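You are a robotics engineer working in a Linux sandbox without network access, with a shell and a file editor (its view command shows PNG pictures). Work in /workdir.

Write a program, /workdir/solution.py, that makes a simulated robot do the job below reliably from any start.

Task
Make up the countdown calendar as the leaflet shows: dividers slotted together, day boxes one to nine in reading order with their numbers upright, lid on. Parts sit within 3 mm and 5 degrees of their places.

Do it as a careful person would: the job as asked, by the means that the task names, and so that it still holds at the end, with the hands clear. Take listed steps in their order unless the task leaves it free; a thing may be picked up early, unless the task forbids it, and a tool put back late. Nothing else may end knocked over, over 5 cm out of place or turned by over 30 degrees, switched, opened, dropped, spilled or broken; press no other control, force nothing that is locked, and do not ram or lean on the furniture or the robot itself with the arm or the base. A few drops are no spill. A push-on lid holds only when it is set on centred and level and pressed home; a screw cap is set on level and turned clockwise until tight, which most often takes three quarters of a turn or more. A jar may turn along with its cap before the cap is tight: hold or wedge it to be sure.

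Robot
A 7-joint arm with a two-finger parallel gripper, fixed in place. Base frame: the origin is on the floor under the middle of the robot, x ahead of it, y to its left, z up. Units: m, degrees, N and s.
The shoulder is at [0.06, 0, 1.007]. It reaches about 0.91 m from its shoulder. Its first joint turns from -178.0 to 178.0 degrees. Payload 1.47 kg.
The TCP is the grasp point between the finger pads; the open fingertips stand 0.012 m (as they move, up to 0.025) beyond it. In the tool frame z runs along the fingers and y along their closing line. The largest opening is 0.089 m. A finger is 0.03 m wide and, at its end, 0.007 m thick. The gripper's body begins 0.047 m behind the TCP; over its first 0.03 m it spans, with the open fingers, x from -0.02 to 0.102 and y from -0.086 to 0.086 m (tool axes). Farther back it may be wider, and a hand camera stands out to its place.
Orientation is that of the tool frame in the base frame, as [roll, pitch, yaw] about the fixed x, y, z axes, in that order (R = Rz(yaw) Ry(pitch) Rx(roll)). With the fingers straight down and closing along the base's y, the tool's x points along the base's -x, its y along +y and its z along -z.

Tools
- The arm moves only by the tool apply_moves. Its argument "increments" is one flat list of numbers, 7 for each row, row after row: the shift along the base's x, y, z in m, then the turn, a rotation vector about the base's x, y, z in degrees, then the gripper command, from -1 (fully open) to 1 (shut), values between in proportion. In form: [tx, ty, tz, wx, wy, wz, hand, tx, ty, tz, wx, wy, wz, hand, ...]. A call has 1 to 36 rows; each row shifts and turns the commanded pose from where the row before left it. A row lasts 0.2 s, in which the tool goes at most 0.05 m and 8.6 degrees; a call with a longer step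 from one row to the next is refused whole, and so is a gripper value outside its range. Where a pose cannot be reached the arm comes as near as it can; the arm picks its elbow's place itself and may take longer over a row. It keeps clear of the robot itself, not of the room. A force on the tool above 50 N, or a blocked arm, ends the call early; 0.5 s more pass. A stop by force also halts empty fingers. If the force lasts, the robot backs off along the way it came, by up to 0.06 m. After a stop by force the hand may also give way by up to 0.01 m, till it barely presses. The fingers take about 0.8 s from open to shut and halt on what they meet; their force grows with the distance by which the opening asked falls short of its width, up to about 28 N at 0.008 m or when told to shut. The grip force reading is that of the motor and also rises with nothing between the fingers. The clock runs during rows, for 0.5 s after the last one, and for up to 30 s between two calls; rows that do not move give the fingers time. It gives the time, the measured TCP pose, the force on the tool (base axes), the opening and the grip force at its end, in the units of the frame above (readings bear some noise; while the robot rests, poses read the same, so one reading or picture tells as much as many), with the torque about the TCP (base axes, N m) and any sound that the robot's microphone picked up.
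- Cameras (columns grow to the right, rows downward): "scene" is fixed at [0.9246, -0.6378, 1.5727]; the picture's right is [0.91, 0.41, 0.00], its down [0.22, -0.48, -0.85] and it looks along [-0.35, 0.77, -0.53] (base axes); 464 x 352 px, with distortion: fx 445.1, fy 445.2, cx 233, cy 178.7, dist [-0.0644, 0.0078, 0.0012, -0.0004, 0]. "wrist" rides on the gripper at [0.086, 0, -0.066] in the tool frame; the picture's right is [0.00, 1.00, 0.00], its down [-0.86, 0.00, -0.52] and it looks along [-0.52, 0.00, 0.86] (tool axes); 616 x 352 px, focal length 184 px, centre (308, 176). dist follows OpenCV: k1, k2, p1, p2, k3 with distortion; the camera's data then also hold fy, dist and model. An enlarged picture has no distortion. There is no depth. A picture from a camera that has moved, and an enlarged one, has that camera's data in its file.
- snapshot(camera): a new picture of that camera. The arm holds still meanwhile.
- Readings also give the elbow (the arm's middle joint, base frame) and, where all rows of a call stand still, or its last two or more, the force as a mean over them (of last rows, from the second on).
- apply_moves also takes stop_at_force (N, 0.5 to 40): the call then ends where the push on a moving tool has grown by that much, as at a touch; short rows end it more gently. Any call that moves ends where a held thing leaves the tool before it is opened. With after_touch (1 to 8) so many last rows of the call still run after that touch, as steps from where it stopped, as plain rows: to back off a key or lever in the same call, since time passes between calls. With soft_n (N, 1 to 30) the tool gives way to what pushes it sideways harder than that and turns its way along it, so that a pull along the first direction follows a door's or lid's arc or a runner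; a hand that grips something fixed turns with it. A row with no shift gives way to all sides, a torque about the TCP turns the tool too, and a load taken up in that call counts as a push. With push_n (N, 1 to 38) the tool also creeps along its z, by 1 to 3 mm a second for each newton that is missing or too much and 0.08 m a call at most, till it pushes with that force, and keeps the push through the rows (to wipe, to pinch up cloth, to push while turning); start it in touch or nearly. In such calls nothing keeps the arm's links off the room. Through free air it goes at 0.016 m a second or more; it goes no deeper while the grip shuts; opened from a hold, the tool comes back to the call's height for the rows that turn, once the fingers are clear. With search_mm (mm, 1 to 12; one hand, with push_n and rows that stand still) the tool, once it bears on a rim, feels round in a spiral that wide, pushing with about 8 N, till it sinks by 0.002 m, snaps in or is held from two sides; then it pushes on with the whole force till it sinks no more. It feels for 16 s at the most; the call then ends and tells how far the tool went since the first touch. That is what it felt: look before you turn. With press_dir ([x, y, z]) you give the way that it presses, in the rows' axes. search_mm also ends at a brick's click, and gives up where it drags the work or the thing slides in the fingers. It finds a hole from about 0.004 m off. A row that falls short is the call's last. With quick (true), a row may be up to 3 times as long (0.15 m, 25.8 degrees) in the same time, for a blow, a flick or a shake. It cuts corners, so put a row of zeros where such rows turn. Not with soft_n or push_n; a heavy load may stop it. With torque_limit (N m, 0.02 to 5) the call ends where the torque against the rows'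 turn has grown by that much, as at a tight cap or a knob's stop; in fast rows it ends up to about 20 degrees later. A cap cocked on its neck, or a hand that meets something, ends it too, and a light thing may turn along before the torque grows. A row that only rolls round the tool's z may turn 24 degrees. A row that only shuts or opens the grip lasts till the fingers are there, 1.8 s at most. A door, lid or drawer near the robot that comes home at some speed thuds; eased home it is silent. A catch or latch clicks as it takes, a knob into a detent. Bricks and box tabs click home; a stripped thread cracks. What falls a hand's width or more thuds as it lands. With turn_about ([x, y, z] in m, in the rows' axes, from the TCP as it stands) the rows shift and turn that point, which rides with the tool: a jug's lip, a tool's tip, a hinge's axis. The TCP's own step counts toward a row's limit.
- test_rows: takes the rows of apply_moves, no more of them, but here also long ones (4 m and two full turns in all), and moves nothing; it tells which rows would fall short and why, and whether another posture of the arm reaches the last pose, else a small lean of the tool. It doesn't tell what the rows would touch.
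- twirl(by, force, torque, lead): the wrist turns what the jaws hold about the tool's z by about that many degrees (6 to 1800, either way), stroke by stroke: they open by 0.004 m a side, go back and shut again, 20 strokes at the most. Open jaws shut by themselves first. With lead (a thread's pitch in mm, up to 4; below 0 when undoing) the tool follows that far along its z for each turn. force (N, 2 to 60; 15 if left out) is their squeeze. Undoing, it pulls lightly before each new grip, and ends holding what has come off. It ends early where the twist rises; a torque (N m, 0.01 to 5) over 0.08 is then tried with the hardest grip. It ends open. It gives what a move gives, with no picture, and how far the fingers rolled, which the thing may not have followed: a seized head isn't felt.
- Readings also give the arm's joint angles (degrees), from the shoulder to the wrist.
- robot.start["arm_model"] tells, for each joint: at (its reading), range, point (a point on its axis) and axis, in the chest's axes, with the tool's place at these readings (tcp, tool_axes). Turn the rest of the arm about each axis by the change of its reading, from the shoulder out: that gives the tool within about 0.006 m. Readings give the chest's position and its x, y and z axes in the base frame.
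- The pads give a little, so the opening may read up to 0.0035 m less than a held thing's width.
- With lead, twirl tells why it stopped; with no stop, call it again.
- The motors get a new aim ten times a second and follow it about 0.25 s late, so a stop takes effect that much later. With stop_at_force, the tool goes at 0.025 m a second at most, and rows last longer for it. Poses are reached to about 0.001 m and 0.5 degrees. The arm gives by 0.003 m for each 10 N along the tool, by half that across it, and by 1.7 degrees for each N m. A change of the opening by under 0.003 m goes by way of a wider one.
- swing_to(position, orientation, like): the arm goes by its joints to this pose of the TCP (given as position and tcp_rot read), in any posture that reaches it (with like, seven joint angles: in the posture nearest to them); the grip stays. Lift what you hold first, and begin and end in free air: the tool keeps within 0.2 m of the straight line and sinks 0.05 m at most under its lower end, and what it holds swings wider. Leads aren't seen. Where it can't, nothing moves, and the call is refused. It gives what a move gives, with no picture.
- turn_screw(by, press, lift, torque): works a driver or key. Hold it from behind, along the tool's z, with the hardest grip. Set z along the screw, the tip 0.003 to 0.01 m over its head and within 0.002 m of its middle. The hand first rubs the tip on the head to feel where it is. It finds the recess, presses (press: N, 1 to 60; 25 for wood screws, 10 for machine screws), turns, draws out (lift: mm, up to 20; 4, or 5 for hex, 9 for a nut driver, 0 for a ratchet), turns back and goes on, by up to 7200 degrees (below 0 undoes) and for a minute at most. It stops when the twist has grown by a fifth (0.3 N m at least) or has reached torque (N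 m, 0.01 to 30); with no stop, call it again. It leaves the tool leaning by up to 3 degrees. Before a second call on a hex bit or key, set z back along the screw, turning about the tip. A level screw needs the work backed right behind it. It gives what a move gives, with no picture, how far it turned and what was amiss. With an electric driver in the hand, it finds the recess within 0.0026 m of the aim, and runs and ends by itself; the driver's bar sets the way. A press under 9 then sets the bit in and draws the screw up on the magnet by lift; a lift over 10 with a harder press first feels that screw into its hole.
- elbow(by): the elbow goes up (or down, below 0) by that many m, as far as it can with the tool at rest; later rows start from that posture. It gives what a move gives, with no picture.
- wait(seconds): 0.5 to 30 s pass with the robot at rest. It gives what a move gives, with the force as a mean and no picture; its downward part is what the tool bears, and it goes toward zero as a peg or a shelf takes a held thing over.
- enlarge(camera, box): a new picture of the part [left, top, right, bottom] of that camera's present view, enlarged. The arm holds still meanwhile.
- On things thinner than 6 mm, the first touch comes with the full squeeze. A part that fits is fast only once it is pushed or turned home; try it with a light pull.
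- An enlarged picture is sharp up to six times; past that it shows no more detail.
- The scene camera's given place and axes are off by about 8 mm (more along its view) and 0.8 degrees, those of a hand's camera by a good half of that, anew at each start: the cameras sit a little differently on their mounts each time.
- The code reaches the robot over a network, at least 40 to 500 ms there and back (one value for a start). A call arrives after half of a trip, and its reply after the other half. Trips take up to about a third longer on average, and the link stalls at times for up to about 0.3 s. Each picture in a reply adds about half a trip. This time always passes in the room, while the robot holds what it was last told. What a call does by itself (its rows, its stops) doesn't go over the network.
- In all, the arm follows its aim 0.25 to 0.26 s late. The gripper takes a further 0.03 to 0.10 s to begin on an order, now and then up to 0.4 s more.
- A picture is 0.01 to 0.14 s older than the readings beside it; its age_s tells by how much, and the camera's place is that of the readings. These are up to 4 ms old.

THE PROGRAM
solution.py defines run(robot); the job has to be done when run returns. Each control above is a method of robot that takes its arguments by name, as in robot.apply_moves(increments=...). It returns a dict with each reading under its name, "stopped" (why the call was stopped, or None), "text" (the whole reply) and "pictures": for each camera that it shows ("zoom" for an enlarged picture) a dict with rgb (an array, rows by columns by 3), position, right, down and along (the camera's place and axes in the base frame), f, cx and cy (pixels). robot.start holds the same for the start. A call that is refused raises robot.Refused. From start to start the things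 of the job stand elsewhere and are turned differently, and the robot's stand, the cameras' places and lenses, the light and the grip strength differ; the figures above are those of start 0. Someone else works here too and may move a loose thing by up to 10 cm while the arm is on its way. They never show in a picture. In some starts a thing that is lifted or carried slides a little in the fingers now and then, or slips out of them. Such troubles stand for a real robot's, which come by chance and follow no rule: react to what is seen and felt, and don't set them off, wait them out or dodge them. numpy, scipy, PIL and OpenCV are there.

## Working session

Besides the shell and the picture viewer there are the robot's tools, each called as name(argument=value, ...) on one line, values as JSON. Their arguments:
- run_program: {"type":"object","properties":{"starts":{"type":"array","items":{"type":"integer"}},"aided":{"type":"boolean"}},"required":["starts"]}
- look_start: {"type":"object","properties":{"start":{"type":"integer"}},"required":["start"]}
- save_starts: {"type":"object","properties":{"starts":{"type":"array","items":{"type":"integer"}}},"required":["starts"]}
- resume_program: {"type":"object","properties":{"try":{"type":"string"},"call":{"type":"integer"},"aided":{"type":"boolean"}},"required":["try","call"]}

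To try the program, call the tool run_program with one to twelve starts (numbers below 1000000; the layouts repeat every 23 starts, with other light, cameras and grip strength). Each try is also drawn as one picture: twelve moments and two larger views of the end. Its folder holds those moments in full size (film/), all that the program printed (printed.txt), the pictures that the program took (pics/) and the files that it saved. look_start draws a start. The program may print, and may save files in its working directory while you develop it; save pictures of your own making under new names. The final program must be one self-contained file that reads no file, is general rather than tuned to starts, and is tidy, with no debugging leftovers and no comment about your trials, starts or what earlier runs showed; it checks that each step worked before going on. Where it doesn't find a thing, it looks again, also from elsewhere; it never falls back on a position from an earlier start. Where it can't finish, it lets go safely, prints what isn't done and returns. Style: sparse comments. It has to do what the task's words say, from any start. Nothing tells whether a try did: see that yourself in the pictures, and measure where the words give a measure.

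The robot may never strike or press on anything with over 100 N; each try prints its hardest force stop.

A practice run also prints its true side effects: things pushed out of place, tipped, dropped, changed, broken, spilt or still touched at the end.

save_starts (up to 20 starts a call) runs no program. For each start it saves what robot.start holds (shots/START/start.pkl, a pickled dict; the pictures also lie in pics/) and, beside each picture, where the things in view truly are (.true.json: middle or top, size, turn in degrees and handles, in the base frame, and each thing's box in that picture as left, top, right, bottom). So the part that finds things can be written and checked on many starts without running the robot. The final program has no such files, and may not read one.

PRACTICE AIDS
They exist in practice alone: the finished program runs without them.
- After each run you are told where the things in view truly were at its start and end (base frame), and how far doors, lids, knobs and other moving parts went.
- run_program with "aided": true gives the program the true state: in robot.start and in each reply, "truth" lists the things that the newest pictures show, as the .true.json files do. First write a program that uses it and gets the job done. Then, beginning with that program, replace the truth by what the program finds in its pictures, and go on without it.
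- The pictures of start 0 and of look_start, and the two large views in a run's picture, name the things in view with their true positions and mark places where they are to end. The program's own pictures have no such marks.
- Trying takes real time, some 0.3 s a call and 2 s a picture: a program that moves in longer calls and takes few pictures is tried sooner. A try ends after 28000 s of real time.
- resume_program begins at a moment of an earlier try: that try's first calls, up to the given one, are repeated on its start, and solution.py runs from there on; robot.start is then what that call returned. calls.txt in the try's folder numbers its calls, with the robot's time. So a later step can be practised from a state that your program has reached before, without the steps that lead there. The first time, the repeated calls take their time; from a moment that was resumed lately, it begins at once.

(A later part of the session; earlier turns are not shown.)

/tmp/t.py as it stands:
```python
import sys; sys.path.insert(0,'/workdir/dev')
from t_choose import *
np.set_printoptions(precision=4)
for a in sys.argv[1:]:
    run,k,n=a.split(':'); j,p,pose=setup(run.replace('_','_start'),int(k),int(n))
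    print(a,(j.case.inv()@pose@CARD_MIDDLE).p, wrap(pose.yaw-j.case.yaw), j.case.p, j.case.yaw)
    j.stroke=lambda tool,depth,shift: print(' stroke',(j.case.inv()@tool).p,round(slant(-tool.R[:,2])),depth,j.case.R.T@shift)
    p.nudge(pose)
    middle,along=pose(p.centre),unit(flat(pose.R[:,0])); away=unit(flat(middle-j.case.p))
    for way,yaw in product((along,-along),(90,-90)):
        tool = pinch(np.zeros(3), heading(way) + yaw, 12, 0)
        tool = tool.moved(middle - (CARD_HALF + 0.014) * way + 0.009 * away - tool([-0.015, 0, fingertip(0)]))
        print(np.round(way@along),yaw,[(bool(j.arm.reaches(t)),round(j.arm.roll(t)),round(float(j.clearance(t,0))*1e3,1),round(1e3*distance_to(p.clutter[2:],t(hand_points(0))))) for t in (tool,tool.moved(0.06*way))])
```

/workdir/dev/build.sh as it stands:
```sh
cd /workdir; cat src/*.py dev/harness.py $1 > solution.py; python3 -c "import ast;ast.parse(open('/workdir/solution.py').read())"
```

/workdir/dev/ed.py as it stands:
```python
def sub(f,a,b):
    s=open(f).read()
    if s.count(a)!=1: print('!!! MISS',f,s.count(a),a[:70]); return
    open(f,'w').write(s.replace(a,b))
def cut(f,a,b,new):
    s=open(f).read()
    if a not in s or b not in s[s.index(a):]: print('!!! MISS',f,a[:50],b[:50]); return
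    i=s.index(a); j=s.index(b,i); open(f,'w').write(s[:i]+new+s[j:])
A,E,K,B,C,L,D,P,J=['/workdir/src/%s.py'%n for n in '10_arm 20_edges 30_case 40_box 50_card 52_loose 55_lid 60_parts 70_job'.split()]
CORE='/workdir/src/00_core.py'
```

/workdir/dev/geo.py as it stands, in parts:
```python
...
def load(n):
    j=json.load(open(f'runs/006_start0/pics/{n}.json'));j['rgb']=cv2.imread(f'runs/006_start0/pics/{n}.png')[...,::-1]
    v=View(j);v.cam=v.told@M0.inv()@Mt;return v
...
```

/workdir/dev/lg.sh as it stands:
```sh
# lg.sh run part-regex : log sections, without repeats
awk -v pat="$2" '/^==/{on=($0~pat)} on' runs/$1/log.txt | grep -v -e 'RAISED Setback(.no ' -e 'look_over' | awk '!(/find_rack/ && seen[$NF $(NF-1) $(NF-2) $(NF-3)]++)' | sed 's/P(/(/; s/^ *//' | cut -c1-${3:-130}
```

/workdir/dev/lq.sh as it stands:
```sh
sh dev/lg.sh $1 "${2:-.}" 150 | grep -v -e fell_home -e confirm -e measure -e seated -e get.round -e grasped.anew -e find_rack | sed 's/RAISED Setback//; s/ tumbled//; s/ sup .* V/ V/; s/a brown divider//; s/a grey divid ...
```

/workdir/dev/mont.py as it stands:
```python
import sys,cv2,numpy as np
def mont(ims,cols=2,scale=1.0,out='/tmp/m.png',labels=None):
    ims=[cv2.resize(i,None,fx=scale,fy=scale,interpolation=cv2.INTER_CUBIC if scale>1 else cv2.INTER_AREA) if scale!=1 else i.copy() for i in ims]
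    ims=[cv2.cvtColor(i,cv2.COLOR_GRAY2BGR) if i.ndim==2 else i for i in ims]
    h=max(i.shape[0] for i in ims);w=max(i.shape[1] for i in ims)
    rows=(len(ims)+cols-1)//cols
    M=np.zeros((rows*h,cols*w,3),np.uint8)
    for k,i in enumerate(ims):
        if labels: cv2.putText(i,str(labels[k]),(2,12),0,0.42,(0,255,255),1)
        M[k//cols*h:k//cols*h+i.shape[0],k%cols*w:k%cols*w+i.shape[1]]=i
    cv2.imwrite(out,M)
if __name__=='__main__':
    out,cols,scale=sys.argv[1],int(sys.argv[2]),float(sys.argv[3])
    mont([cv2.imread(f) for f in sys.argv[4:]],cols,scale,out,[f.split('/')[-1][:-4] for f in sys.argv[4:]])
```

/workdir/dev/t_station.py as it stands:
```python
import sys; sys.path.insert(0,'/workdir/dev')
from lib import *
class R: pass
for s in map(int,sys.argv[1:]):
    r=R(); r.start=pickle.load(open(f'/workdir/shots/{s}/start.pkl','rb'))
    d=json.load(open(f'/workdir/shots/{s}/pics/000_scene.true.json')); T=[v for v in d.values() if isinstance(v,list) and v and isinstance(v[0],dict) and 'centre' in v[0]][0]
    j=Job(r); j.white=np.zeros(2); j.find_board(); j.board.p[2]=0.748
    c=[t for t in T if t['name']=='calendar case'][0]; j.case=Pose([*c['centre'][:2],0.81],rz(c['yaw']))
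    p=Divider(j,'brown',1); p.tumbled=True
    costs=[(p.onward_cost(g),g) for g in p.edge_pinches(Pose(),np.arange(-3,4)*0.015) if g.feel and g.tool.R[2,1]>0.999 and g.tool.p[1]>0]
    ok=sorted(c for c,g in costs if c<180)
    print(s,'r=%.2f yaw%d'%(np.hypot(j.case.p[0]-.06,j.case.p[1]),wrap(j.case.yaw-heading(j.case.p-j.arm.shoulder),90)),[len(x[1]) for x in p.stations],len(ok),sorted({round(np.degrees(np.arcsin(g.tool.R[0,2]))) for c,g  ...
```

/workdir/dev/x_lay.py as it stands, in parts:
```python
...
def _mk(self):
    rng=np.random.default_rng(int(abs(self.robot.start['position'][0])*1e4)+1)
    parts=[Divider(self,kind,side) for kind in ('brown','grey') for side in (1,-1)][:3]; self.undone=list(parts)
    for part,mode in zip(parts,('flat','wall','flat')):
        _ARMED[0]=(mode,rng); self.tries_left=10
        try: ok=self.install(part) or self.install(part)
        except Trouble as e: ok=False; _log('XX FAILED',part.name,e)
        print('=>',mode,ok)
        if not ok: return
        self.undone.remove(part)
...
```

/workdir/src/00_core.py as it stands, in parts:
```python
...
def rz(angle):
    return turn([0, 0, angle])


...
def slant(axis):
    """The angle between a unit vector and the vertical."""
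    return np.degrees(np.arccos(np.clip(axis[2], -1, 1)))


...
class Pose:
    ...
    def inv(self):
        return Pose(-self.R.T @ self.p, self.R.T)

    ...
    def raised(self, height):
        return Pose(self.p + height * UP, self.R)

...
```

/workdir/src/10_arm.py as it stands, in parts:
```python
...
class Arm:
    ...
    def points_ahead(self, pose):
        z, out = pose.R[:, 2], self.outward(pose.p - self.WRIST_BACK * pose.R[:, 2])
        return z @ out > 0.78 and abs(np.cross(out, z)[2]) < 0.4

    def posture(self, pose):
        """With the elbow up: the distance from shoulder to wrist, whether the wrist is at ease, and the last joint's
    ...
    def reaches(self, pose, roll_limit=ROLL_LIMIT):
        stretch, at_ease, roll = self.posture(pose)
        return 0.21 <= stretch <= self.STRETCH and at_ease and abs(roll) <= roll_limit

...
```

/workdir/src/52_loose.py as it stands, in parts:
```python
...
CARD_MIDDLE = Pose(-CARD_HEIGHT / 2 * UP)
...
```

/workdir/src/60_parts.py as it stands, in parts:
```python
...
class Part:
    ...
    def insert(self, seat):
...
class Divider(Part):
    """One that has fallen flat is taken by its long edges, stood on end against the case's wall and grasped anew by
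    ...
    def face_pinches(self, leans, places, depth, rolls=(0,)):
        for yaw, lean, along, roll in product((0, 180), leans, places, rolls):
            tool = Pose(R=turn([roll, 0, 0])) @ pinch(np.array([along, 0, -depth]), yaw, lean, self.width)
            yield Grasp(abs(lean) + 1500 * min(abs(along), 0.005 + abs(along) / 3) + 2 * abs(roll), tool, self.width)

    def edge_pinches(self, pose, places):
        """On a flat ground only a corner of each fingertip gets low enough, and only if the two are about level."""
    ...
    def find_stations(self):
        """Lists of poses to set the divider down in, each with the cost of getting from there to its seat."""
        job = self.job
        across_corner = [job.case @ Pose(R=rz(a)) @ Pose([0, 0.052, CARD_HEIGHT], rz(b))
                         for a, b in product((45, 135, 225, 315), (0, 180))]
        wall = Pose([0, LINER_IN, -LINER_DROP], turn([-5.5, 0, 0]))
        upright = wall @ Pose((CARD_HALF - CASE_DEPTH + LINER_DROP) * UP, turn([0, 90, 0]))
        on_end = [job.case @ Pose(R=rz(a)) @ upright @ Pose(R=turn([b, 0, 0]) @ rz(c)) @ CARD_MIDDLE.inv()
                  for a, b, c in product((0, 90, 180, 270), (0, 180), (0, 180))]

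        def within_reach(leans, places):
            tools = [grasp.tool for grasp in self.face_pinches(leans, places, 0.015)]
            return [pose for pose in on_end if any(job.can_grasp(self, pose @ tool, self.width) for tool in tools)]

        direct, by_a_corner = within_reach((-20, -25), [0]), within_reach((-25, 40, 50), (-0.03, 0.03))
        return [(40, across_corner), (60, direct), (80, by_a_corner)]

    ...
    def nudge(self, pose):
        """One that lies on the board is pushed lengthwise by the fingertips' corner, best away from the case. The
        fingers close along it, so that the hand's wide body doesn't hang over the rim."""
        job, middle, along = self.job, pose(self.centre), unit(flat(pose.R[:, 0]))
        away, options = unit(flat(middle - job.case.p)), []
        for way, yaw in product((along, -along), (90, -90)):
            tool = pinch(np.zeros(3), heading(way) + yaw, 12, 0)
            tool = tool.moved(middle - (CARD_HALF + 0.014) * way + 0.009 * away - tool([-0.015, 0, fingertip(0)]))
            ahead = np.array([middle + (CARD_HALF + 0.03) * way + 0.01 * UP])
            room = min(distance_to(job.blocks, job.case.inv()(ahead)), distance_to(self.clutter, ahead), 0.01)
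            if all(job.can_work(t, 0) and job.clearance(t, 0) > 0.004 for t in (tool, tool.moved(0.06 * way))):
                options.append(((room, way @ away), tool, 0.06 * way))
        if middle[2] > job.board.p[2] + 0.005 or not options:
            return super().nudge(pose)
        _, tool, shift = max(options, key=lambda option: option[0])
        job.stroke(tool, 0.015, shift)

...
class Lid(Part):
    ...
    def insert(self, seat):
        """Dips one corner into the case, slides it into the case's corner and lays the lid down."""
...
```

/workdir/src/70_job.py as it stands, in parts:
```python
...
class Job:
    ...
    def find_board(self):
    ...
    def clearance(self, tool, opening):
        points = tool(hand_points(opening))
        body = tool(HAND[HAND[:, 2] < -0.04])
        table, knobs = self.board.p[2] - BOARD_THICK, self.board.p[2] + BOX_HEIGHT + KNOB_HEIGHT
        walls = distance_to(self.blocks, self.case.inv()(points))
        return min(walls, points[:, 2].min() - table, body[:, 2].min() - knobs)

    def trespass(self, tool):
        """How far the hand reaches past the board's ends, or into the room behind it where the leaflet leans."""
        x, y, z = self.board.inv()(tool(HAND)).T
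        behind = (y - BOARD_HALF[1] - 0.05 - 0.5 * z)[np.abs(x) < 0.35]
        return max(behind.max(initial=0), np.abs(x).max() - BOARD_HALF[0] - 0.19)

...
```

run_program(starts=[90,86,91,92,83,78], aided=true)

```text
start 90: the program ran to its end; ended at 280 s after 140 calls; force stops 0; side effects: none; picture: runs/051_start90/film.png
truly, at the start (base frame, m): calendar case middle [0.564, 0.115, 0.779], turned 7.0 degrees; divider middle [0.55, 0.335, 0.771], turned -90.0 degrees; divider middle [0.63, 0.335, 0.771], turned -90.0 degrees; divider middle [0.51, 0.335, 0.771], turned -90.0 degrees; divider middle [0.59, 0.335, 0.771], turned -90.0 degrees; day box middle [0.478, -0.026, 0.77], turned 87.0 degrees; day box middle [0.488, 0.527, 0.768], turned -55.0 degrees; day box middle [0.375, 0.133, 0.77], turned -140.0 degrees; day box middle [0.596, 0.528, 0.768], turned 29.0 degrees; day box middle [0.362, -0.255, 0.77], turned -29.0 degrees; day box middle [0.452, -0.124, 0.77], turned -51.0 degrees; day box middle [0.452, 0.269, 0.77], turned 88.0 degrees; day box middle [0.351, 0.036, 0.77], turned -53.0 degrees; day box middle [0.383, 0.495, 0.77], turned 15.0 degrees; calendar lid middle [0.6, -0.193, 0.76], turned 158.0 degrees; project board middle [0.505, 0.12, 0.744], turned -90.0 degrees
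truly, at the end (base frame, m): calendar case middle [0.564, 0.115, 0.779], turned 7.0 degrees; divider middle [0.561, 0.14, 0.773], turned -173.0 degrees; divider middle [0.63, 0.335, 0.771], turned -90.0 degrees; divider middle [0.51, 0.335, 0.771], turned -90.0 degrees; divider middle [0.59, 0.335, 0.771], turned -90.0 degrees; day box middle [0.478, -0.026, 0.77], turned 87.0 degrees; day box middle [0.488, 0.527, 0.768], turned -55.0 degrees; day box middle [0.375, 0.133, 0.77], turned -140.0 degrees; day box middle [0.596, 0.528, 0.768], turned 29.0 degrees; day box middle [0.362, -0.255, 0.77], turned -29.0 degrees; day box middle [0.452, -0.124, 0.77], turned -51.0 degrees; day box middle [0.452, 0.269, 0.77], turned 88.0 degrees; day box middle [0.351, 0.036, 0.77], turned -53.0 degrees; day box middle [0.383, 0.495, 0.77], turned 15.0 degrees; calendar lid middle [0.6, -0.193, 0.76], turned 158.0 degrees; project board middle [0.505, 0.12, 0.744], turned -90.0 degrees
a brown divider slipped out of the fingers
a move was stopped: stopped in row 2: the force on the tool changed by as much as was asked; the commanded pose now lies on the row's line, as far along as the tool got
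=> wall True
Not done: a brown divider, a grey divider.

start 86: the program ran to its end; ended at 210 s after 93 calls; force stops 0; side effects: none; picture: runs/051_start86/film.png
truly, at the start (base frame, m): calendar case middle [0.534, 0.209, 0.779], turned -45.0 degrees; divider middle [0.4, 0.378, 0.771], turned -45.0 degrees; divider middle [0.456, 0.435, 0.771], turned -45.0 degrees; divider middle [0.371, 0.35, 0.771], turned -45.0 degrees; divider middle [0.428, 0.407, 0.771], turned -45.0 degrees; day box middle [0.389, 0.089, 0.769], turned -97.0 degrees; day box middle [0.364, 0.518, 0.77], turned 178.0 degrees; day box middle [0.733, 0.197, 0.77], turned 33.0 degrees; day box middle [0.571, 0.391, 0.768], turned -117.0 degrees; day box middle [0.686, -0.184, 0.77], turned 66.0 degrees; day box middle [0.679, 0.274, 0.769], turned 34.0 degrees; day box middle [0.212, 0.407, 0.77], turned -92.0 degrees; day box middle [0.465, 0.044, 0.77], turned -36.0 degrees; day box middle [0.247, 0.508, 0.767], turned -91.0 degrees; calendar lid middle [0.798, 0.038, 0.76], turned 149.0 degrees; project board middle [0.52, 0.194, 0.744], turned -45.0 degrees
truly, at the end (base frame, m): calendar case middle [0.534, 0.209, 0.779], turned -45.0 degrees; divider middle [0.551, 0.227, 0.773], turned 135.0 degrees; divider middle [0.456, 0.435, 0.771], turned -45.0 degrees; divider middle [0.371, 0.35, 0.771], turned -45.0 degrees; divider middle [0.428, 0.407, 0.771], turned -45.0 degrees; day box middle [0.389, 0.089, 0.769], turned -97.0 degrees; day box middle [0.364, 0.518, 0.77], turned 178.0 degrees; day box middle [0.733, 0.197, 0.77], turned 33.0 degrees; day box middle [0.571, 0.391, 0.768], turned -117.0 degrees; day box middle [0.686, -0.184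, 0.77], turned 66.0 degrees; day box middle [0.679, 0.274, 0.769], turned 34.0 degrees; day box middle [0.212, 0.407, 0.77], turned -92.0 degrees; day box middle [0.465, 0.044, 0.77], turned -36.0 degrees; day box middle [0.247, 0.508, 0.767], turned -91.0 degrees; calendar lid middle [0.798, 0.038, 0.76], turned 149.0 degrees; project board middle [0.52, 0.194, 0.744], turned -45.0 degrees
a brown divider slipped out of the fingers
=> wall True
Not done: a brown divider, a grey divider.

start 91: the program ran to its end; ended at 224 s after 115 calls; force stops 0; side effects: none; picture: runs/051_start91/film.png
truly, at the start (base frame, m): calendar case middle [0.439, 0.402, 0.779], turned -44.0 degrees; divider middle [0.302, 0.569, 0.771], turned -44.0 degrees; divider middle [0.357, 0.627, 0.771], turned -44.0 degrees; divider middle [0.274, 0.54, 0.771], turned -44.0 degrees; divider middle [0.33, 0.598, 0.771], turned -44.0 degrees; day box middle [0.319, 0.336, 0.77], turned -11.0 degrees; day box middle [0.264, 0.729, 0.77], turned 82.0 degrees; day box middle [0.507, 0.161, 0.77], turned 119.0 degrees; day box middle [0.176, 0.391, 0.769], turned 157.0 degrees; day box middle [0.361, 0.208, 0.768], turned 160.0 degrees; day box middle [0.468, 0.554, 0.77], turned -124.0 degrees; day box middle [0.141, 0.691, 0.766], turned 141.0 degrees; day box middle [0.594, 0.073, 0.77], turned 122.0 degrees; day box middle [0.199, 0.657, 0.77], turned 137.0 degrees; calendar lid middle [0.759, 0.217, 0.76], turned -170.0 degrees; card stand middle [0.316, 0.583, 0.758], turned -44.0 degrees
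truly, at the end (base frame, m): calendar case middle [0.439, 0.402, 0.779], turned -44.0 degrees; divider middle [0.318, 0.421, 0.749], turned -131.0 degrees; divider middle [0.457, 0.42, 0.773], turned -44.0 degrees; divider middle [0.235, 0.53, 0.771], turned -62.0 degrees; divider middle [0.306, 0.568, 0.771], turned -62.0 degrees; day box middle [0.319, 0.336, 0.77], turned -11.0 degrees; day box middle [0.507, 0.161, 0.77], turned 119.0 degrees; day box middle [0.176, 0.391, 0.769], turned 157.0 degrees; day box middle [0.361, 0.208, 0.768], turned 160.0 degrees; day box middle [0.468, 0.554, 0.77], turned -124.0 degrees; day box middle [0.141, 0.691, 0.766], turned 141.0 degrees; day box middle [0.594, 0.073, 0.77], turned 122.0 degrees; calendar lid middle [0.759, 0.217, 0.76], turned -170.0 degrees; project board middle [0.425, 0.387, 0.744], turned -44.0 degrees; card stand middle [0.288, 0.56, 0.758], turned -62.0 degrees; leaflet middle [0.625, 0.663, 0.873], turned -47.0 degrees
a brown divider slipped out of the fingers
the fingers could not get round a brown divider
=> wall True
Not done: a brown divider, a grey divider.

start 92: the program ran to its end; ended at 373 s after 199 calls; force stops 0; side effects: none; picture: runs/051_start92/film.png
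truly, at the start (base frame, m): calendar case middle [0.428, 0.456, 0.779], turned -45.0 degrees; divider middle [0.293, 0.626, 0.771], turned -45.0 degrees; divider middle [0.35, 0.682, 0.771], turned -45.0 degrees; divider middle [0.265, 0.598, 0.771], turned -45.0 degrees; divider middle [0.322, 0.654, 0.771], turned -45.0 degrees; day box middle [0.463, 0.156, 0.769], turned 33.0 degrees; day box middle [0.067, 0.663, 0.768], turned 44.0 degrees; day box middle [0.518, 0.561, 0.77], turned 169.0 degrees; day box middle [0.149, 0.586, 0.77], turned 54.0 degrees; day box middle [0.587, 0.12, 0.77], turned 59.0 degrees; day box middle [0.35, 0.267, 0.769], turned -87.0 degrees; day box middle [0.158, 0.687, 0.77], turned 135.0 degrees; day box middle [0.581, 0.428, 0.77], turned 120.0 degrees; day box middle [0.233, 0.763, 0.77], turned 132.0 degrees; calendar lid middle [0.742, 0.294, 0.76], turned 80.0 degrees
truly, at the end (base frame, m): calendar case middle [0.428, 0.456, 0.779], turned -45.0 degrees; divider middle [0.555, 0.294, 0.749], turned -80.0 degrees; divider middle [0.35, 0.682, 0.771], turned -45.0 degrees; divider middle [0.265, 0.597, 0.771], turned -45.0 degrees; divider middle [0.322, 0.654, 0.771], turned -45.0 degrees; day box middle [0.463, 0.156, 0.769], turned 33.0 degrees; day box middle [0.067, 0.663, 0.768], turned 44.0 degrees; day box middle [0.518, 0.561, 0.77], turned 169.0 degrees; day box middle [0.149, 0.586, 0.77], turned 54.0 degrees; day box middle [0.587, 0.12, 0.77], turned 59.0 degrees; day box middle [0.35, 0.267, 0.769], turned -87.0 degrees; day box middle [0.158, 0.687, 0.77], turned 135.0 degrees; day box middle [0.581, 0.428, 0.77], turned 120.0 degrees; day box middle [0.233, 0.763, 0.77], turned 132.0 degrees; calendar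 lid middle [0.742, 0.294, 0.76], turned 80.0 degrees; project board middle [0.414, 0.442, 0.744], turned -45.0 degrees
a brown divider slipped out of the fingers
the fingers could not get round a brown divider
a brown divider has to be grasped anew
the grasp of a brown divider failed
the grasp of a brown divider failed
a brown divider has to be grasped anew
=> wall False
Not done: a brown divider, a brown divider, a grey divider.

start 83: the program ran to its end; ended at 374 s after 160 calls; force stops 0; side effects: none; picture: runs/051_start83/film.png
truly, at the start (base frame, m): calendar case middle [0.47, 0.271, 0.779], turned -44.0 degrees; divider middle [0.334, 0.439, 0.771], turned -44.0 degrees; divider middle [0.39, 0.496, 0.771], turned -44.0 degrees; divider middle [0.306, 0.411, 0.771], turned -44.0 degrees; divider middle [0.362, 0.468, 0.771], turned -44.0 degrees; day box middle [0.414, 0.148, 0.77], turned 34.0 degrees; day box middle [0.405, 0.595, 0.762], turned -77.0 degrees; day box middle [0.62, -0.08, 0.77], turned -109.0 degrees; day box middle [0.249, 0.307, 0.77], turned 140.0 degrees; day box middle [0.542, 0.005, 0.77], turned 126.0 degrees; day box middle [0.663, 0.294, 0.768], turned 89.0 degrees; day box middle [0.123, 0.428, 0.77], turned 41.0 degrees; day box middle [0.449, 0.077, 0.77], turned 158.0 degrees; day box middle [0.172, 0.502, 0.77], turned 169.0 degrees; calendar lid middle [0.734, 0.041, 0.76], turned 0.0 degrees; card stand middle [0.348, 0.453, 0.758], turned -44.0 degrees
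truly, at the end (base frame, m): calendar case middle [0.47, 0.271, 0.779], turned -44.0 degrees; divider middle [0.452, 0.4, 0.749], turned -134.0 degrees; divider middle [0.39, 0.496, 0.771], turned -45.0 degrees; divider middle [0.306, 0.411, 0.771], turned -44.0 degrees; divider middle [0.362, 0.468, 0.771], turned -44.0 degrees; day box middle [0.414, 0.148, 0.77], turned 34.0 degrees; day box middle [0.405, 0.595, 0.762], turned -77.0 degrees; day box middle [0.62, -0.08, 0.77], turned -109.0 degrees; day box middle [0.249, 0.307, 0.77], turned 140.0 degrees; day box middle [0.542, 0.005, 0.77], turned 126.0 degrees; day box middle [0.663, 0.294, 0.768], turned 89.0 degrees; day box middle [0.123, 0.428, 0.77], turned 41.0 degrees; day box middle [0.449, 0.077, 0.77], turned 158.0 degrees; day box middle [0.172, 0.502, 0.77], turned 169.0 degrees; calendar lid middle [0.734, 0.041, 0.76], turned 0.0 degrees; leaflet middle [0.691, 0.492, 0.873], turned -45.0 degrees
a brown divider slipped out of the fingers
a move was stopped: stopped in row 5: the force on the tool changed by as much as was asked; the commanded pose now lies on the row's line, as far along as the tool got
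a move was stopped: stopped in row 4: the force on the tool changed by as much as was asked; the commanded pose now lies on the row's line, as far along as the tool got
a move was stopped: stopped in row 4: the force on the tool changed by as much as was asked; the commanded pose now lies on the row's line, as far along as the tool got
the fingers could not get round a brown divider
the grasp of a brown divider failed
=> wall False
Not done: a brown divider, a brown divider, a grey divider.

start 78: the program ran to its end; ended at 335 s after 177 calls; force stops 0; side effects: none; picture: runs/051_start78/film.png
truly, at the start (base frame, m): calendar case middle [0.397, 0.355, 0.779], turned -45.0 degrees; divider middle [0.263, 0.525, 0.771], turned -45.0 degrees; divider middle [0.32, 0.582, 0.771], turned -45.0 degrees; divider middle [0.235, 0.497, 0.771], turned -45.0 degrees; divider middle [0.292, 0.554, 0.771], turned -45.0 degrees; day box middle [0.314, 0.254, 0.77], turned -102.0 degrees; day box middle [0.138, 0.449, 0.77], turned -75.0 degrees; day box middle [0.609, 0.329, 0.77], turned -177.0 degrees; day box middle [0.215, 0.665, 0.77], turned -133.0 degrees; day box middle [0.548, -0.035, 0.77], turned -10.0 degrees; day box middle [0.356, 0.129, 0.769], turned -151.0 degrees; day box middle [0.163, 0.612, 0.77], turned 148.0 degrees; day box middle [0.589, 0.039, 0.77], turned -61.0 degrees; day box middle [0.026, 0.569, 0.767], turned -92.0 degrees; calendar lid middle [0.729, 0.205, 0.76], turned 57.0 degrees; card stand middle [0.278, 0.54, 0.758], turned -45.0 degrees
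truly, at the end (base frame, m): calendar case middle [0.397, 0.355, 0.779], turned -45.0 degrees; divider middle [0.415, 0.374, 0.773], turned 135.0 degrees; divider middle [0.304, 0.548, 0.771], turned -62.0 degrees; divider middle [0.199, 0.489, 0.771], turned -62.0 degrees; divider middle [0.268, 0.527, 0.771], turned -62.0 degrees; day box middle [0.314, 0.254, 0.77], turned -102.0 degrees; day box middle [0.138, 0.449, 0.77], turned -75.0 degrees; day box middle [0.609, 0.329, 0.77], turned -177.0 degrees; day box middle [0.215, 0.665, 0.77], turned -133.0 degrees; day box middle [0.548, -0.035, 0.77], turned -10.0 degrees; day box middle [0.356, 0.129, 0.769], turned -151.0 degrees; day box middle [0.163, 0.612, 0.77], turned 148.0 degrees; day box middle [0.589, 0.039, 0.77], turned -61.0 degrees; day box middle [0.026, 0.569, 0.767], turned -92.0 degrees; calendar lid middle [0.729, 0.205, 0.76], turned 57.0 degrees; project board middle [0.383, 0.341, 0.744], turned -45.0 degrees
a brown divider slipped out of the fingers
the fingers could not get round a brown divider
a brown divider has to be grasped anew
a brown divider has to be grasped anew
=> wall True
Not done: a brown divider, a grey divider.
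```

```bash
cd /workdir; for s in 78 91 92 83; do echo "#$s"; sh dev/lq.sh 051_start$s | sed -n '/DROP wall/,$p' | cut -c1-150 | head -24; done; grep -n "def rack_blocks" -A14 src/50_card.py
```

```text
#78
DROP wall
attempt (' slipped out of the fingers') 
locate (329.0 409.1 749.5 y44.8 t90.0) [-0.1 -0.9 0.5] V18
cg none
stroke (-122.0 79.3 -32.1 y0.4 t12.0) P(-123.5 17.0 -17.8 y0.3 t12.1)
locate (291.6 368.6 749.6 y47.1 t90.0) [0.1 0.1 0.6] V25
cg 51 (55.9 -25.5 -17.0 y-10.0 t90.0) 34 slant 10 roll 11
pick (54.7 -25.6 -17.0 y170.5 t89.9) open 34
lower bears: part (205.8 -50.8 -59.7 y4.6 t89.8) F [-0.6 -0.1 2.5]
put_aside done (205.7 -50.9 -59.7 y4.5 t89.8) slant 9 j (10.6 15.4 15 124 5.7 45.2 61.1) model 56.8
locate (507.2 174.5 749.3 y-38.4 t90.0) [-0.3 -0.2 0.3] V29
cg 52.5 (38.2 -26.9 -17.0 y20.0 t90.0) 34 slant 20 roll 105
pick (38.0 -27.3 -17.0 y-160.2 t90.0) open 34
lower bears: part (16.8 -77.5 23.1 y-174.5 t89.7) F [0.6 -0.2 2.7]
put_aside done (16.8 -77.5 23.0 y-174.5 t89.7) slant 65 j (35.1 60.1 24 48.4 -9.7 139 12.9) model 1.83
locate (354.9 289.3 832.5 y142.2 t89.9) [-0.1 0.3 0.4] V33
cg 40 (25.8 -0.0 8.1 y180.0 t25.0) 2 slant 65 roll -157
pick (26.3 0.0 8.8 y-180.0 t25.3) open 1.9
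lower bears: part (-0.3 25.5 -19.7 y179.9 t0.1) F [-0.2 -0.1 1.9]
thread in off seat (0.3 -0.5 0.3 y-0.1 t0.1)
lies_flush True -1.5
END calls 177 views 35 cpu 29.4
#91
DROP wall
attempt (' slipped out of the fingers') 
locate (365.4 449.0 749.7 y-133.6 t90.0) [0.1 -0.2 0.7] V18
cg none
stroke (-121.6 72.2 -32.0 y-0.0 t12.0) P(-122.0 13.2 -19.3 y-0.4 t11.8)
locate (341.7 590.2 786.8 y-61.4 t3.9) [-0.3 -0.3 -1.2] V25
cg 0 (0.0 0.0 10.5 y0.0 t0.0) 2 slant 4 roll -56
pick (-0.8 0.0 10.2 y-0.0 t0.1) open 2.1
lower bears: part (-0.7 25.2 -21.2 y-0.1 t0.0) F [1.1 -0.7 2.2]
thread in off seat (-0.7 0.2 -1.2 y-0.1 t0.0)
lies_flush True -2.0
END calls 115 views 27 cpu 18.2
#92
DROP wall
attempt (' slipped out of the fingers') 
locate (385.7 531.6 749.8 y45.1 t90.0) [0.7 -0.4 0.8] V18
cg none
stroke (-118.5 -65.3 -32.2 y0.0 t12.0) P(-115.9 -2.0 -15.4 y-0.1 t12.0)
locate (425.9 572.4 749.4 y44.2 t90.0) [0.1 -0.5 0.4] V25
cg 51 (-55.9 -25.5 -17.0 y10.0 t90.0) 34 slant 10 roll 16
pick (-56.2 -25.6 -17.0 y10.1 t90.0) open 34.1
lower bears: part (209.4 -6.9 -60.1 y145.9 t89.9) F [-0.4 -0.3 2.4]
put_aside done (209.4 -6.9 -60.0 y145.9 t89.9) slant 9 j (12.9 34.6 24.6 98.8 -7.3 45.8 -61.9) model -73.9
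locate (571.3 303.6 749.9 y-79.5 t90.0) [-0.4 -0.5 0.9] V29
cg 13.5 (-15.0 -18.9 -17.0 y0.0 t90.0) 34 slant 0 roll -68
pick ('the grasp of  failed') 
locate (571.4 303.8 749.9 y-79.5 t90.0) [-0.3 -0.2 0.9] V36
cg 13.5 (-15.0 -18.9 -17.0 y180.0 t90.0) 34 slant 0 roll 112
pick ('the grasp of  failed') 
locate (570.4 303.6 749.6 y100.6 t90.0) [-0.3 -0.5 0.6] V43
cg 33 (-4.1 25.5 -17.0 y-170.0 t90.0) 34 slant 10 roll -84
pick (-5.1 25.4 -17.0 y-170.2 t90.0) open 33.8
lower bears: part (214.0 -10.2 -60.7 y144.2 t89.9) F [-0.4 0.1 2.2]
put_aside done (213.9 -10.2 -60.6 y144.2 t89.8) slant 9 j (17 28.1 12.1 106 4 43.6 -75.3) model -80.7
XX FAILED  too many steps have gone wrong
END calls 199 views 44 cpu 42.4
#83
DROP wall
attempt (' slipped out of the fingers') 
locate (427.7 347.1 750.8 y44.9 t90.0) [0.5 0.9 1.8] V18
cg 34.5 (-79.1 -18.5 -17.0 y-10.0 t90.0) 34 slant 9 roll -0
pick ("a move was stopped: stopped in row 5: the force on the tool changed by as much as was asked; the commanded pose now lies on the r
locate (427.4 346.4 749.6 y45.2 t90.0) [0.2 0.2 0.6] V25
cg 34.5 (-79.1 -18.5 -17.0 y-10.0 t90.0) 34 slant 9 roll -0
pick ("a move was stopped: stopped in row 4: the force on the tool changed by as much as was asked; the commanded pose now lies on the r
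locate (427.3 346.4 749.3 y45.4 t90.0) [0.1 0.3 0.3] V32
cg 34.5 (-79.1 -18.5 -17.0 y-10.0 t90.0) 34 slant 10 roll -0
pick ("a move was stopped: stopped in row 4: the force on the tool changed by as much as was asked; the commanded pose now lies on the r
locate (427.3 346.4 750.0 y45.3 t90.0) [0.2 0.3 1.0] V39
cg 34.5 (-79.1 -18.5 -17.0 y-10.0 t90.0) 34 slant 10 roll -0
stroke (-118.7 -64.5 -31.7 y0.1 t12.0) P(-118.0 -3.7 -16.0 y0.3 t11.8)
locate (465.8 384.9 749.4 y-135.2 t90.0) [-0.2 -0.0 0.4] V46
cg 27 (-60.0 -18.9 -17.0 y0.0 t90.0) 34 slant 0 roll 1
pick ('the grasp of  failed') 
XX FAILED  too many steps have gone wrong
END calls 160 views 47 cpu 33
20:def rack_blocks(rack, filled):
21-    """The rack's base, its rails and its dividers."""
22-    blocks = [([0, 0, -RACK_TOP], [*RACK_HALF, RACK_TOP - CARD_HEIGHT - 0.003])]
23-    blocks += [([x, 0, -RACK_TOP], [0.006, RACK_HALF[1], RACK_RAILS]) for x in (-0.06, 0.06)]
24-    return [(rack @ Pose(middle), np.array(half)) for middle, half in blocks] + slot_blocks(rack, filled)
25-
26-
27-def ridge_of(image, width):
28-    """How much each pixel stands out from those this many rows above and below it."""
29-    image = image.astype(np.float32)
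30-    above, below = (np.linalg.norm(image - shifted(image, 0, s * width), axis=-1) for s in (1, -1))
31-    return np.minimum(above, below) / np.sqrt(image.mean(-1) + 20)
32-
33-
34-def spot_rack(view, board, white, avoid):
```

```bash
cd /workdir; cat > /tmp/e.py <<'E'
exec(open('/workdir/dev/ed.py').read())
sub(P,"for way, yaw in product((along, -along), (90, -90)):","for way, offset, yaw in product((along, -along), np.arange(0, 0.011, 0.002), (90, -90)):")
sub(P,"way + 0.009 * away - tool","way + offset * away - tool")
E
python3 /tmp/e.py; python3 /tmp/t.py 051_78:18:0 051_91:18:0 051_92:18:0 049_90:33:1| grep -E 'stroke|^0'
cat > /tmp/t2.py <<'E'
import sys; sys.path.insert(0,'/workdir/dev')
from lib import *
class R: pass
s=int(sys.argv[1])
r=R(); r.start=pickle.load(open(f'/workdir/shots/{s}/start.pkl','rb'))
d=json.load(open(f'/workdir/shots/{s}/pics/000_scene.true.json')); T=[v for v in d.values() if isinstance(v,list) and v and isinstance(v[0],dict) and 'centre' in v[0]][0]
j=Job(r); j.white=np.zeros(2); j.find_board(); j.board.p[2]=0.748
c=[t for t in T if t['name']=='calendar case'][0]; j.case=Pose([*c['centre'][:2],0.81],rz(c['yaw']))
p=Divider(j,'brown',1); p.tumbled=True
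st=p.find_stations()
for cost,poses in st[1:]:
  for pose in poses:
    print(cost,np.round((j.case.inv()@pose@CARD_MIDDLE).p*1e3))
    for g in p.edge_pinches(Pose(),(-0.045,-0.015,0.015,0.045)):
        if g.feel and abs(g.tool.R[2,1])>0.999:
            t=pose@g.tool
            if t.R[2,2]<0 and t.p[2]>0.80:
                stx,ease,roll=j.arm.posture(t)
                if stx<0.68 and abs(roll)<170: print('    z%.3f slant %d'%(t.p[2],slant(-t.R[:,2])),'%.3f'%stx,ease,round(roll),j.arm.points_ahead(t),j.arm.reaches(t.raised(0.07)),'clr %.1f'%(1e3*j.clearance(t,0.05)),'tres %.3f'%j.trespass(t))
E
python3 /tmp/t2.py 0 | head -80
```

```text
051_78:18:0 [-0.1031 -0.0107 -0.0601] -89.20680798779091 [0.3972 0.3556 0.8096] -45.177054401079225
 stroke [-0.119   0.0796 -0.0321] 12 0.015 [ 0.0004 -0.06   -0.    ]
051_91:18:0 [-0.1034 -0.0173 -0.0601] -89.64725272937349 [0.4395 0.4015 0.8098] -43.947947629961156
 stroke [-0.1167 -0.1089 -0.032 ] 12 0.015 [0.   0.06 0.  ]
051_92:18:0 [-0.1004  0.0237 -0.0602] -90.04374245714752 [0.4279 0.4559 0.81  ] -44.99342987705418
 stroke [-0.1175 -0.0655 -0.0322] 12 0.015 [-0.    0.06 -0.  ]
049_90:33:1 [ 0.0036  0.1018 -0.0601] -179.73378559816814 [0.5638 0.1154 0.8093] 6.844195912520249
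 stroke [-0.0872  0.1171 -0.0321] 12 0.015 [0.06 0.   0.  ]
60 [ -0. -77.  23.]
    z0.883 slant 75 0.262 False 0 True False clr 53.9 tres 0.000
    z0.853 slant 75 0.281 False 0 True False clr 24.0 tres 0.000
    z0.823 slant 75 0.302 False 0 True False clr -0.5 tres 0.000
    z0.879 slant 85 0.296 False 0 True False clr 39.2 tres 0.000
    z0.849 slant 85 0.318 False 0 True False clr 9.3 tres 0.000
    z0.820 slant 85 0.340 False 0 True False clr -20.5 tres 0.000
60 [ -0. -77.  23.]
    z0.823 slant 75 0.302 False 0 True False clr -0.5 tres 0.000
    z0.853 slant 75 0.281 False 0 True False clr 24.0 tres 0.000
    z0.883 slant 75 0.262 False 0 True False clr 53.9 tres 0.000
    z0.820 slant 85 0.340 False 0 True False clr -20.5 tres 0.000
    z0.849 slant 85 0.318 False 0 True False clr 9.3 tres 0.000
    z0.879 slant 85 0.296 False 0 True False clr 39.2 tres 0.000
60 [ -0. -77.  23.]
    z0.883 slant 75 0.262 False 0 True False clr 53.9 tres 0.000
    z0.853 slant 75 0.281 False 0 True False clr 24.0 tres 0.000
    z0.823 slant 75 0.302 False 0 True False clr -0.5 tres 0.000
    z0.879 slant 85 0.296 False 0 True False clr 39.2 tres 0.000
    z0.849 slant 85 0.318 False 0 True False clr 9.3 tres 0.000
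    z0.820 slant 85 0.340 False 0 True False clr -20.5 tres 0.000
60 [ -0. -77.  23.]
    z0.823 slant 75 0.302 False 0 True False clr -0.5 tres 0.000
    z0.853 slant 75 0.281 False 0 True False clr 24.0 tres 0.000
    z0.883 slant 75 0.262 False 0 True False clr 53.9 tres 0.000
    z0.820 slant 85 0.340 False 0 True False clr -20.5 tres 0.000
    z0.849 slant 85 0.318 False 0 True False clr 9.3 tres 0.000
    z0.879 slant 85 0.296 False 0 True False clr 39.2 tres 0.000
80 [ -0. -77.  23.]
    z0.883 slant 75 0.262 False 0 True False clr 53.9 tres 0.000
    z0.853 slant 75 0.281 False 0 True False clr 24.0 tres 0.000
    z0.823 slant 75 0.302 False 0 True False clr -0.5 tres 0.000
    z0.879 slant 85 0.296 False 0 True False clr 39.2 tres 0.000
    z0.849 slant 85 0.318 False 0 True False clr 9.3 tres 0.000
    z0.820 slant 85 0.340 False 0 True False clr -20.5 tres 0.000
80 [ -0. -77.  23.]
    z0.823 slant 75 0.302 False 0 True False clr -0.5 tres 0.000
    z0.853 slant 75 0.281 False 0 True False clr 24.0 tres 0.000
    z0.883 slant 75 0.262 False 0 True False clr 53.9 tres 0.000
    z0.820 slant 85 0.340 False 0 True False clr -20.5 tres 0.000
    z0.849 slant 85 0.318 False 0 True False clr 9.3 tres 0.000
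    z0.879 slant 85 0.296 False 0 True False clr 39.2 tres 0.000
80 [ -0. -77.  23.]
    z0.883 slant 75 0.262 False 0 True False clr 53.9 tres 0.000
    z0.853 slant 75 0.281 False 0 True False clr 24.0 tres 0.000
    z0.823 slant 75 0.302 False 0 True False clr -0.5 tres 0.000
    z0.879 slant 85 0.296 False 0 True False clr 39.2 tres 0.000
    z0.849 slant 85 0.318 False 0 True False clr 9.3 tres 0.000
    z0.820 slant 85 0.340 False 0 True False clr -20.5 tres 0.000
80 [ -0. -77.  23.]
    z0.823 slant 75 0.302 False 0 True False clr -0.5 tres 0.000
    z0.853 slant 75 0.281 False 0 True False clr 24.0 tres 0.000
    z0.883 slant 75 0.262 False 0 True False clr 53.9 tres 0.000
    z0.820 slant 85 0.340 False 0 True False clr -20.5 tres 0.000
    z0.849 slant 85 0.318 False 0 True False clr 9.3 tres 0.000
    z0.879 slant 85 0.296 False 0 True False clr 39.2 tres 0.000
```

```bash
cd /workdir; cat > /tmp/e.py <<'E'
exec(open('/workdir/dev/ed.py').read())
sub(P,'''        def within_reach(leans, places):
            tools = [grasp.tool for grasp in self.face_pinches(leans, places, 0.015)]''','''        def within_reach(leans, places, rolls=(0,)):
            tools = [grasp.tool for grasp in self.face_pinches(leans, places, 0.015, rolls)]''')
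sub(P,"return [(40, across_corner), (60, direct), (80, by_a_corner)]","return [(40, across_corner), (60, direct), (80, by_a_corner), (100, within_reach([-25], [0], (-12, 12)))]")
E
python3 /tmp/e.py; python3 dev/t_station.py 0 2 22; sed -e "s/('flat','wall','flat')/('flat','flat')/; s/tries_left=10/tries_left=8/" dev/x_lay.py > dev/x_flat.py; sh dev/build.sh dev/x_flat.py
```

```text
0 r=0.59 yaw-6 [8, 4, 4, 10] 13 [-20, -10, 10, 20, 30]
2 r=0.54 yaw-6 [8, 6, 6, 10] 14 [-20, -10, 10, 20, 30]
22 r=0.55 yaw0 [8, 6, 6, 8] 7 [-20, -10]
```

run_program(starts=[92,69,91,71], aided=true)

```text
start 92: the program ran to its end; ended at 674 s after 357 calls; force stops 0; side effects: none; picture: runs/052_start92/film.png
truly, at the start (base frame, m): calendar case middle [0.428, 0.456, 0.779], turned -45.0 degrees; divider middle [0.293, 0.626, 0.771], turned -45.0 degrees; divider middle [0.35, 0.682, 0.771], turned -45.0 degrees; divider middle [0.265, 0.598, 0.771], turned -45.0 degrees; divider middle [0.322, 0.654, 0.771], turned -45.0 degrees; day box middle [0.463, 0.156, 0.769], turned 33.0 degrees; day box middle [0.067, 0.663, 0.768], turned 44.0 degrees; day box middle [0.518, 0.561, 0.77], turned 169.0 degrees; day box middle [0.149, 0.586, 0.77], turned 54.0 degrees; day box middle [0.587, 0.12, 0.77], turned 59.0 degrees; day box middle [0.35, 0.267, 0.769], turned -87.0 degrees; day box middle [0.158, 0.687, 0.77], turned 135.0 degrees; day box middle [0.581, 0.428, 0.77], turned 120.0 degrees; day box middle [0.233, 0.763, 0.77], turned 132.0 degrees; calendar lid middle [0.742, 0.294, 0.76], turned 80.0 degrees
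truly, at the end (base frame, m): calendar case middle [0.428, 0.456, 0.779], turned -45.0 degrees; divider middle [0.446, 0.474, 0.773], turned 135.0 degrees; divider middle [0.41, 0.438, 0.773], turned -45.0 degrees; divider middle [0.267, 0.599, 0.771], turned -45.0 degrees; divider middle [0.323, 0.655, 0.771], turned -45.0 degrees; day box middle [0.463, 0.156, 0.769], turned 33.0 degrees; day box middle [0.067, 0.663, 0.768], turned 44.0 degrees; day box middle [0.518, 0.561, 0.77], turned 169.0 degrees; day box middle [0.149, 0.586, 0.77], turned 54.0 degrees; day box middle [0.587, 0.12, 0.77], turned 59.0 degrees; day box middle [0.35, 0.267, 0.769], turned -87.0 degrees; day box middle [0.158, 0.687, 0.77], turned 135.0 degrees; day box middle [0.581, 0.428, 0.77], turned 120.0 degrees; day box middle [0.233, 0.763, 0.77], turned 132.0 degrees; calendar lid middle [0.742, 0.294, 0.76], turned 80.0 degrees; project board middle [0.414, 0.442, 0.744], turned -45.0 degrees
a brown divider slipped out of the fingers
a brown divider slipped out of the fingers
a brown divider has to be grasped anew
a brown divider has to be grasped anew
=> flat True
a brown divider slipped out of the fingers
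a brown divider slipped out of the fingers
a brown divider has to be grasped anew
=> flat True
Not done: a grey divider.

start 69: the program ran to its end; ended at 444 s after 228 calls; force stops 0; side effects: none; picture: runs/052_start69/film.png
truly, at the start (base frame, m): calendar case middle [0.428, 0.456, 0.779], turned -45.0 degrees; divider middle [0.293, 0.626, 0.771], turned -45.0 degrees; divider middle [0.35, 0.682, 0.771], turned -45.0 degrees; divider middle [0.265, 0.598, 0.771], turned -45.0 degrees; divider middle [0.322, 0.654, 0.771], turned -45.0 degrees; day box middle [0.463, 0.156, 0.769], turned 33.0 degrees; day box middle [0.067, 0.663, 0.768], turned 44.0 degrees; day box middle [0.518, 0.561, 0.77], turned 169.0 degrees; day box middle [0.149, 0.586, 0.77], turned 54.0 degrees; day box middle [0.587, 0.12, 0.77], turned 59.0 degrees; day box middle [0.35, 0.267, 0.769], turned -87.0 degrees; day box middle [0.158, 0.687, 0.77], turned 135.0 degrees; day box middle [0.581, 0.428, 0.77], turned 120.0 degrees; day box middle [0.233, 0.763, 0.77], turned 132.0 degrees; calendar lid middle [0.742, 0.294, 0.76], turned 80.0 degrees; project board middle [0.414, 0.442, 0.744], turned -45.0 degrees
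truly, at the end (base frame, m): calendar case middle [0.428, 0.456, 0.779], turned -45.0 degrees; divider middle [0.445, 0.474, 0.773], turned -45.0 degrees; divider middle [0.41, 0.439, 0.773], turned -45.0 degrees; divider middle [0.267, 0.599, 0.771], turned -45.0 degrees; divider middle [0.324, 0.656, 0.771], turned -45.0 degrees; day box middle [0.463, 0.156, 0.769], turned 33.0 degrees; day box middle [0.067, 0.663, 0.768], turned 44.0 degrees; day box middle [0.518, 0.561, 0.77], turned 169.0 degrees; day box middle [0.149, 0.586, 0.77], turned 54.0 degrees; day box middle [0.587, 0.12, 0.77], turned 59.0 degrees; day box middle [0.35, 0.267, 0.769], turned -87.0 degrees; day box middle [0.158, 0.687, 0.77], turned 135.0 degrees; day box middle [0.581, 0.428, 0.77], turned 120.0 degrees; day box middle [0.233, 0.763, 0.77], turned 132.0 degrees; calendar lid middle [0.742, 0.294, 0.76], turned 80.0 degrees; project board middle [0.414, 0.442, 0.744], turned -45.0 degrees
a brown divider slipped out of the fingers
a brown divider has to be grasped anew
=> flat True
a brown divider slipped out of the fingers
a brown divider has to be grasped anew
=> flat True
Not done: a grey divider.

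start 91: the program ran to its end; ended at 452 s after 214 calls; force stops 0; side effects: none; picture: runs/052_start91/film.png
truly, at the start (base frame, m): calendar case middle [0.439, 0.402, 0.779], turned -44.0 degrees; divider middle [0.302, 0.569, 0.771], turned -44.0 degrees; divider middle [0.357, 0.627, 0.771], turned -44.0 degrees; divider middle [0.274, 0.54, 0.771], turned -44.0 degrees; divider middle [0.33, 0.598, 0.771], turned -44.0 degrees; day box middle [0.319, 0.336, 0.77], turned -11.0 degrees; day box middle [0.264, 0.729, 0.77], turned 82.0 degrees; day box middle [0.507, 0.161, 0.77], turned 119.0 degrees; day box middle [0.176, 0.391, 0.769], turned 157.0 degrees; day box middle [0.361, 0.208, 0.768], turned 160.0 degrees; day box middle [0.468, 0.554, 0.77], turned -124.0 degrees; day box middle [0.141, 0.691, 0.766], turned 141.0 degrees; day box middle [0.594, 0.073, 0.77], turned 122.0 degrees; day box middle [0.199, 0.657, 0.77], turned 137.0 degrees; calendar lid middle [0.759, 0.217, 0.76], turned -170.0 degrees; card stand middle [0.316, 0.583, 0.758], turned -44.0 degrees
truly, at the end (base frame, m): calendar case middle [0.43, 0.396, 0.779], turned -45.0 degrees; divider middle [0.645, 0.404, 0.741], turned -44.0 degrees; divider middle [0.351, 0.622, 0.771], turned -45.0 degrees; divider middle [0.266, 0.537, 0.771], turned -45.0 degrees; divider middle [0.323, 0.594, 0.771], turned -45.0 degrees; day box middle [0.309, 0.333, 0.77], turned -12.0 degrees; day box middle [0.261, 0.726, 0.77], turned 81.0 degrees; day box middle [0.495, 0.155, 0.77], turned 118.0 degrees; day box middle [0.166, 0.39, 0.769], turned 156.0 degrees; day box middle [0.348, 0.204, 0.768], turned 159.0 degrees; day box middle [0.461, 0.548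, 0.77], turned -125.0 degrees; day box middle [0.138, 0.692, 0.766], turned 137.0 degrees; day box middle [0.581, 0.066, 0.77], turned 121.0 degrees; day box middle [0.194, 0.656, 0.77], turned 136.0 degrees; calendar lid middle [0.747, 0.208, 0.76], turned -171.0 degrees; leaflet middle [0.625, 0.663, 0.873], turned -47.0 degrees
a brown divider slipped out of the fingers
the grasp of a brown divider failed
a brown divider slipped out of the fingers
the fingers could not get round a brown divider
the fingers could not get round a brown divider
a move was stopped: the arm fell short
the fingers met something on their way to a brown divider
the fingers could not get round a brown divider
=> flat False
Not done: a brown divider, a brown divider, a grey divider.

start 71: the program ran to its end; ended at 510 s after 257 calls; force stops 0; side effects: none; picture: runs/052_start71/film.png
truly, at the start (base frame, m): calendar case middle [0.392, 0.421, 0.779], turned -45.0 degrees; divider middle [0.258, 0.59, 0.771], turned -45.0 degrees; divider middle [0.315, 0.647, 0.771], turned -45.0 degrees; divider middle [0.23, 0.562, 0.771], turned -45.0 degrees; divider middle [0.286, 0.619, 0.771], turned -45.0 degrees; day box middle [0.409, 0.185, 0.77], turned -164.0 degrees; day box middle [0.226, 0.346, 0.77], turned 51.0 degrees; day box middle [0.523, 0.338, 0.77], turned -5.0 degrees; day box middle [0.246, 0.444, 0.77], turned -48.0 degrees; day box middle [0.575, 0.429, 0.77], turned 174.0 degrees; day box middle [0.469, 0.518, 0.77], turned 37.0 degrees; day box middle [0.119, 0.529, 0.77], turned 161.0 degrees; day box middle [0.474, 0.067, 0.768], turned -60.0 degrees; day box middle [0.307, 0.755, 0.762], turned 47.0 degrees; calendar lid middle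 [0.659, 0.256, 0.76], turned 0.0 degrees; project board middle [0.378, 0.407, 0.744], turned -45.0 degrees
truly, at the end (base frame, m): calendar case middle [0.393, 0.421, 0.779], turned -45.0 degrees; divider middle [0.41, 0.439, 0.773], turned 135.0 degrees; divider middle [0.375, 0.404, 0.773], turned -45.0 degrees; divider middle [0.23, 0.562, 0.771], turned -45.0 degrees; divider middle [0.286, 0.619, 0.771], turned -45.0 degrees; day box middle [0.409, 0.185, 0.77], turned -164.0 degrees; day box middle [0.226, 0.346, 0.77], turned 51.0 degrees; day box middle [0.523, 0.338, 0.77], turned -5.0 degrees; day box middle [0.246, 0.444, 0.77], turned -48.0 degrees; day box middle [0.575, 0.429, 0.77], turned 174.0 degrees; day box middle [0.469, 0.518, 0.77], turned 37.0 degrees; day box middle [0.119, 0.529, 0.77], turned 161.0 degrees; day box middle [0.474, 0.067, 0.768], turned -60.0 degrees; day box middle [0.307, 0.755, 0.762], turned 47.0 degrees; calendar lid middle [0.659, 0.256, 0.76], turned 0.0 degrees; project board middle [0.378, 0.407, 0.744], turned -45.0 degrees
a brown divider slipped out of the fingers
a brown divider has to be grasped anew
=> flat True
a brown divider slipped out of the fingers
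a brown divider has to be grasped anew
=> flat True
Not done: a grey divider.
```

```bash
cd /workdir; for d in runs/04[5-9]_start* runs/05[0-2]_start*; do r=${d#runs/}; sh dev/lq.sh $r | grep -A2 -E '^cg .* 34 slant' | grep -v '^--' | paste - - - | awk -v r=$r '{print r, $0}' | sed -E 's/\t/ | /g' | cut -c1-175; done | grep -E "open 3" | sed -E 's/^(\S+) cg \S+ \((\S+) (\S+) \S+ y(\S+) t(\S+)\).*open (\S+) \| (.{0,22}).*/\1 x\2 d\3 y\4 t\5 \7/' | awk '{y=substr($4,2)+0; if(y<0)y=-y; if(y>90)y=180-y; print y, $0}' | sort -n | grep -vE "lower bears" ; echo; for d in runs/04[5-9]_start* runs/05[0-2]_start*; do r=${d#runs/}; sh dev/lq.sh $r | grep -A2 -E '^cg .* 34 slant' | grep -v '^--' | paste - - - ; done | grep "open 3" | sed -E 's/^cg \S+ \(\S+ \S+ \S+ y(\S+) .*/\1/' | awk '{y=$1+0; if(y<0)y=-y; if(y>90)y=180-y; n[int(y+.5)]++} END{for(k in n) print k,n[k]}'
```

```text
9.3 045_start68 x-49.1 d-22.5 y-9.3 t86.1 unwind ('the arm found
9.3 045_start69 x-49.1 d-25.4 y170.7 t86.1 unwind UNWOUND (49.4 -
9.3 046_start75 x49.1 d22.5 y170.7 t86.1 unwind ('the arm found
10 045_start74 x-4.1 d-15.5 y-10.0 t90.0 put_aside done (75.4 -
10 046_start75 x-49.1 d25.5 y-170.0 t90.0 unwind ('the arm found
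10 047_start88 x-49.1 d22.5 y10.0 t90.0 lower (' slipped out o
10 049_start91 x-4.1 d22.5 y10.0 t90.0 lower (' slipped out o
10 049_start92 x-4.1 d22.5 y10.0 t90.0 put_aside done (195.0 
10 052_start91 x49.1 d25.5 y170.0 t90.0 put_aside (' slipped o
10 052_start92 x-10.9 d-25.5 y-170.0 t90.0 ~~ 255 heard: thud
10 052_start92 x-4.1 d25.5 y10.0 t90.0 ~~ 68 heard: thud
30 049_start78 x26.9 d-24.7 y30.0 t90.0 ~~ 67 heard: thud
40 047_start89 x0.3 d-10.3 y40.0 t90.0 put_aside done (-75.8 
40 049_start86 x15.3 d-10.3 y40.0 t90.0 put_aside done (16.9 -

0 10
9 4
10 38
20 8
28 2
30 9
38 3
40 11
```

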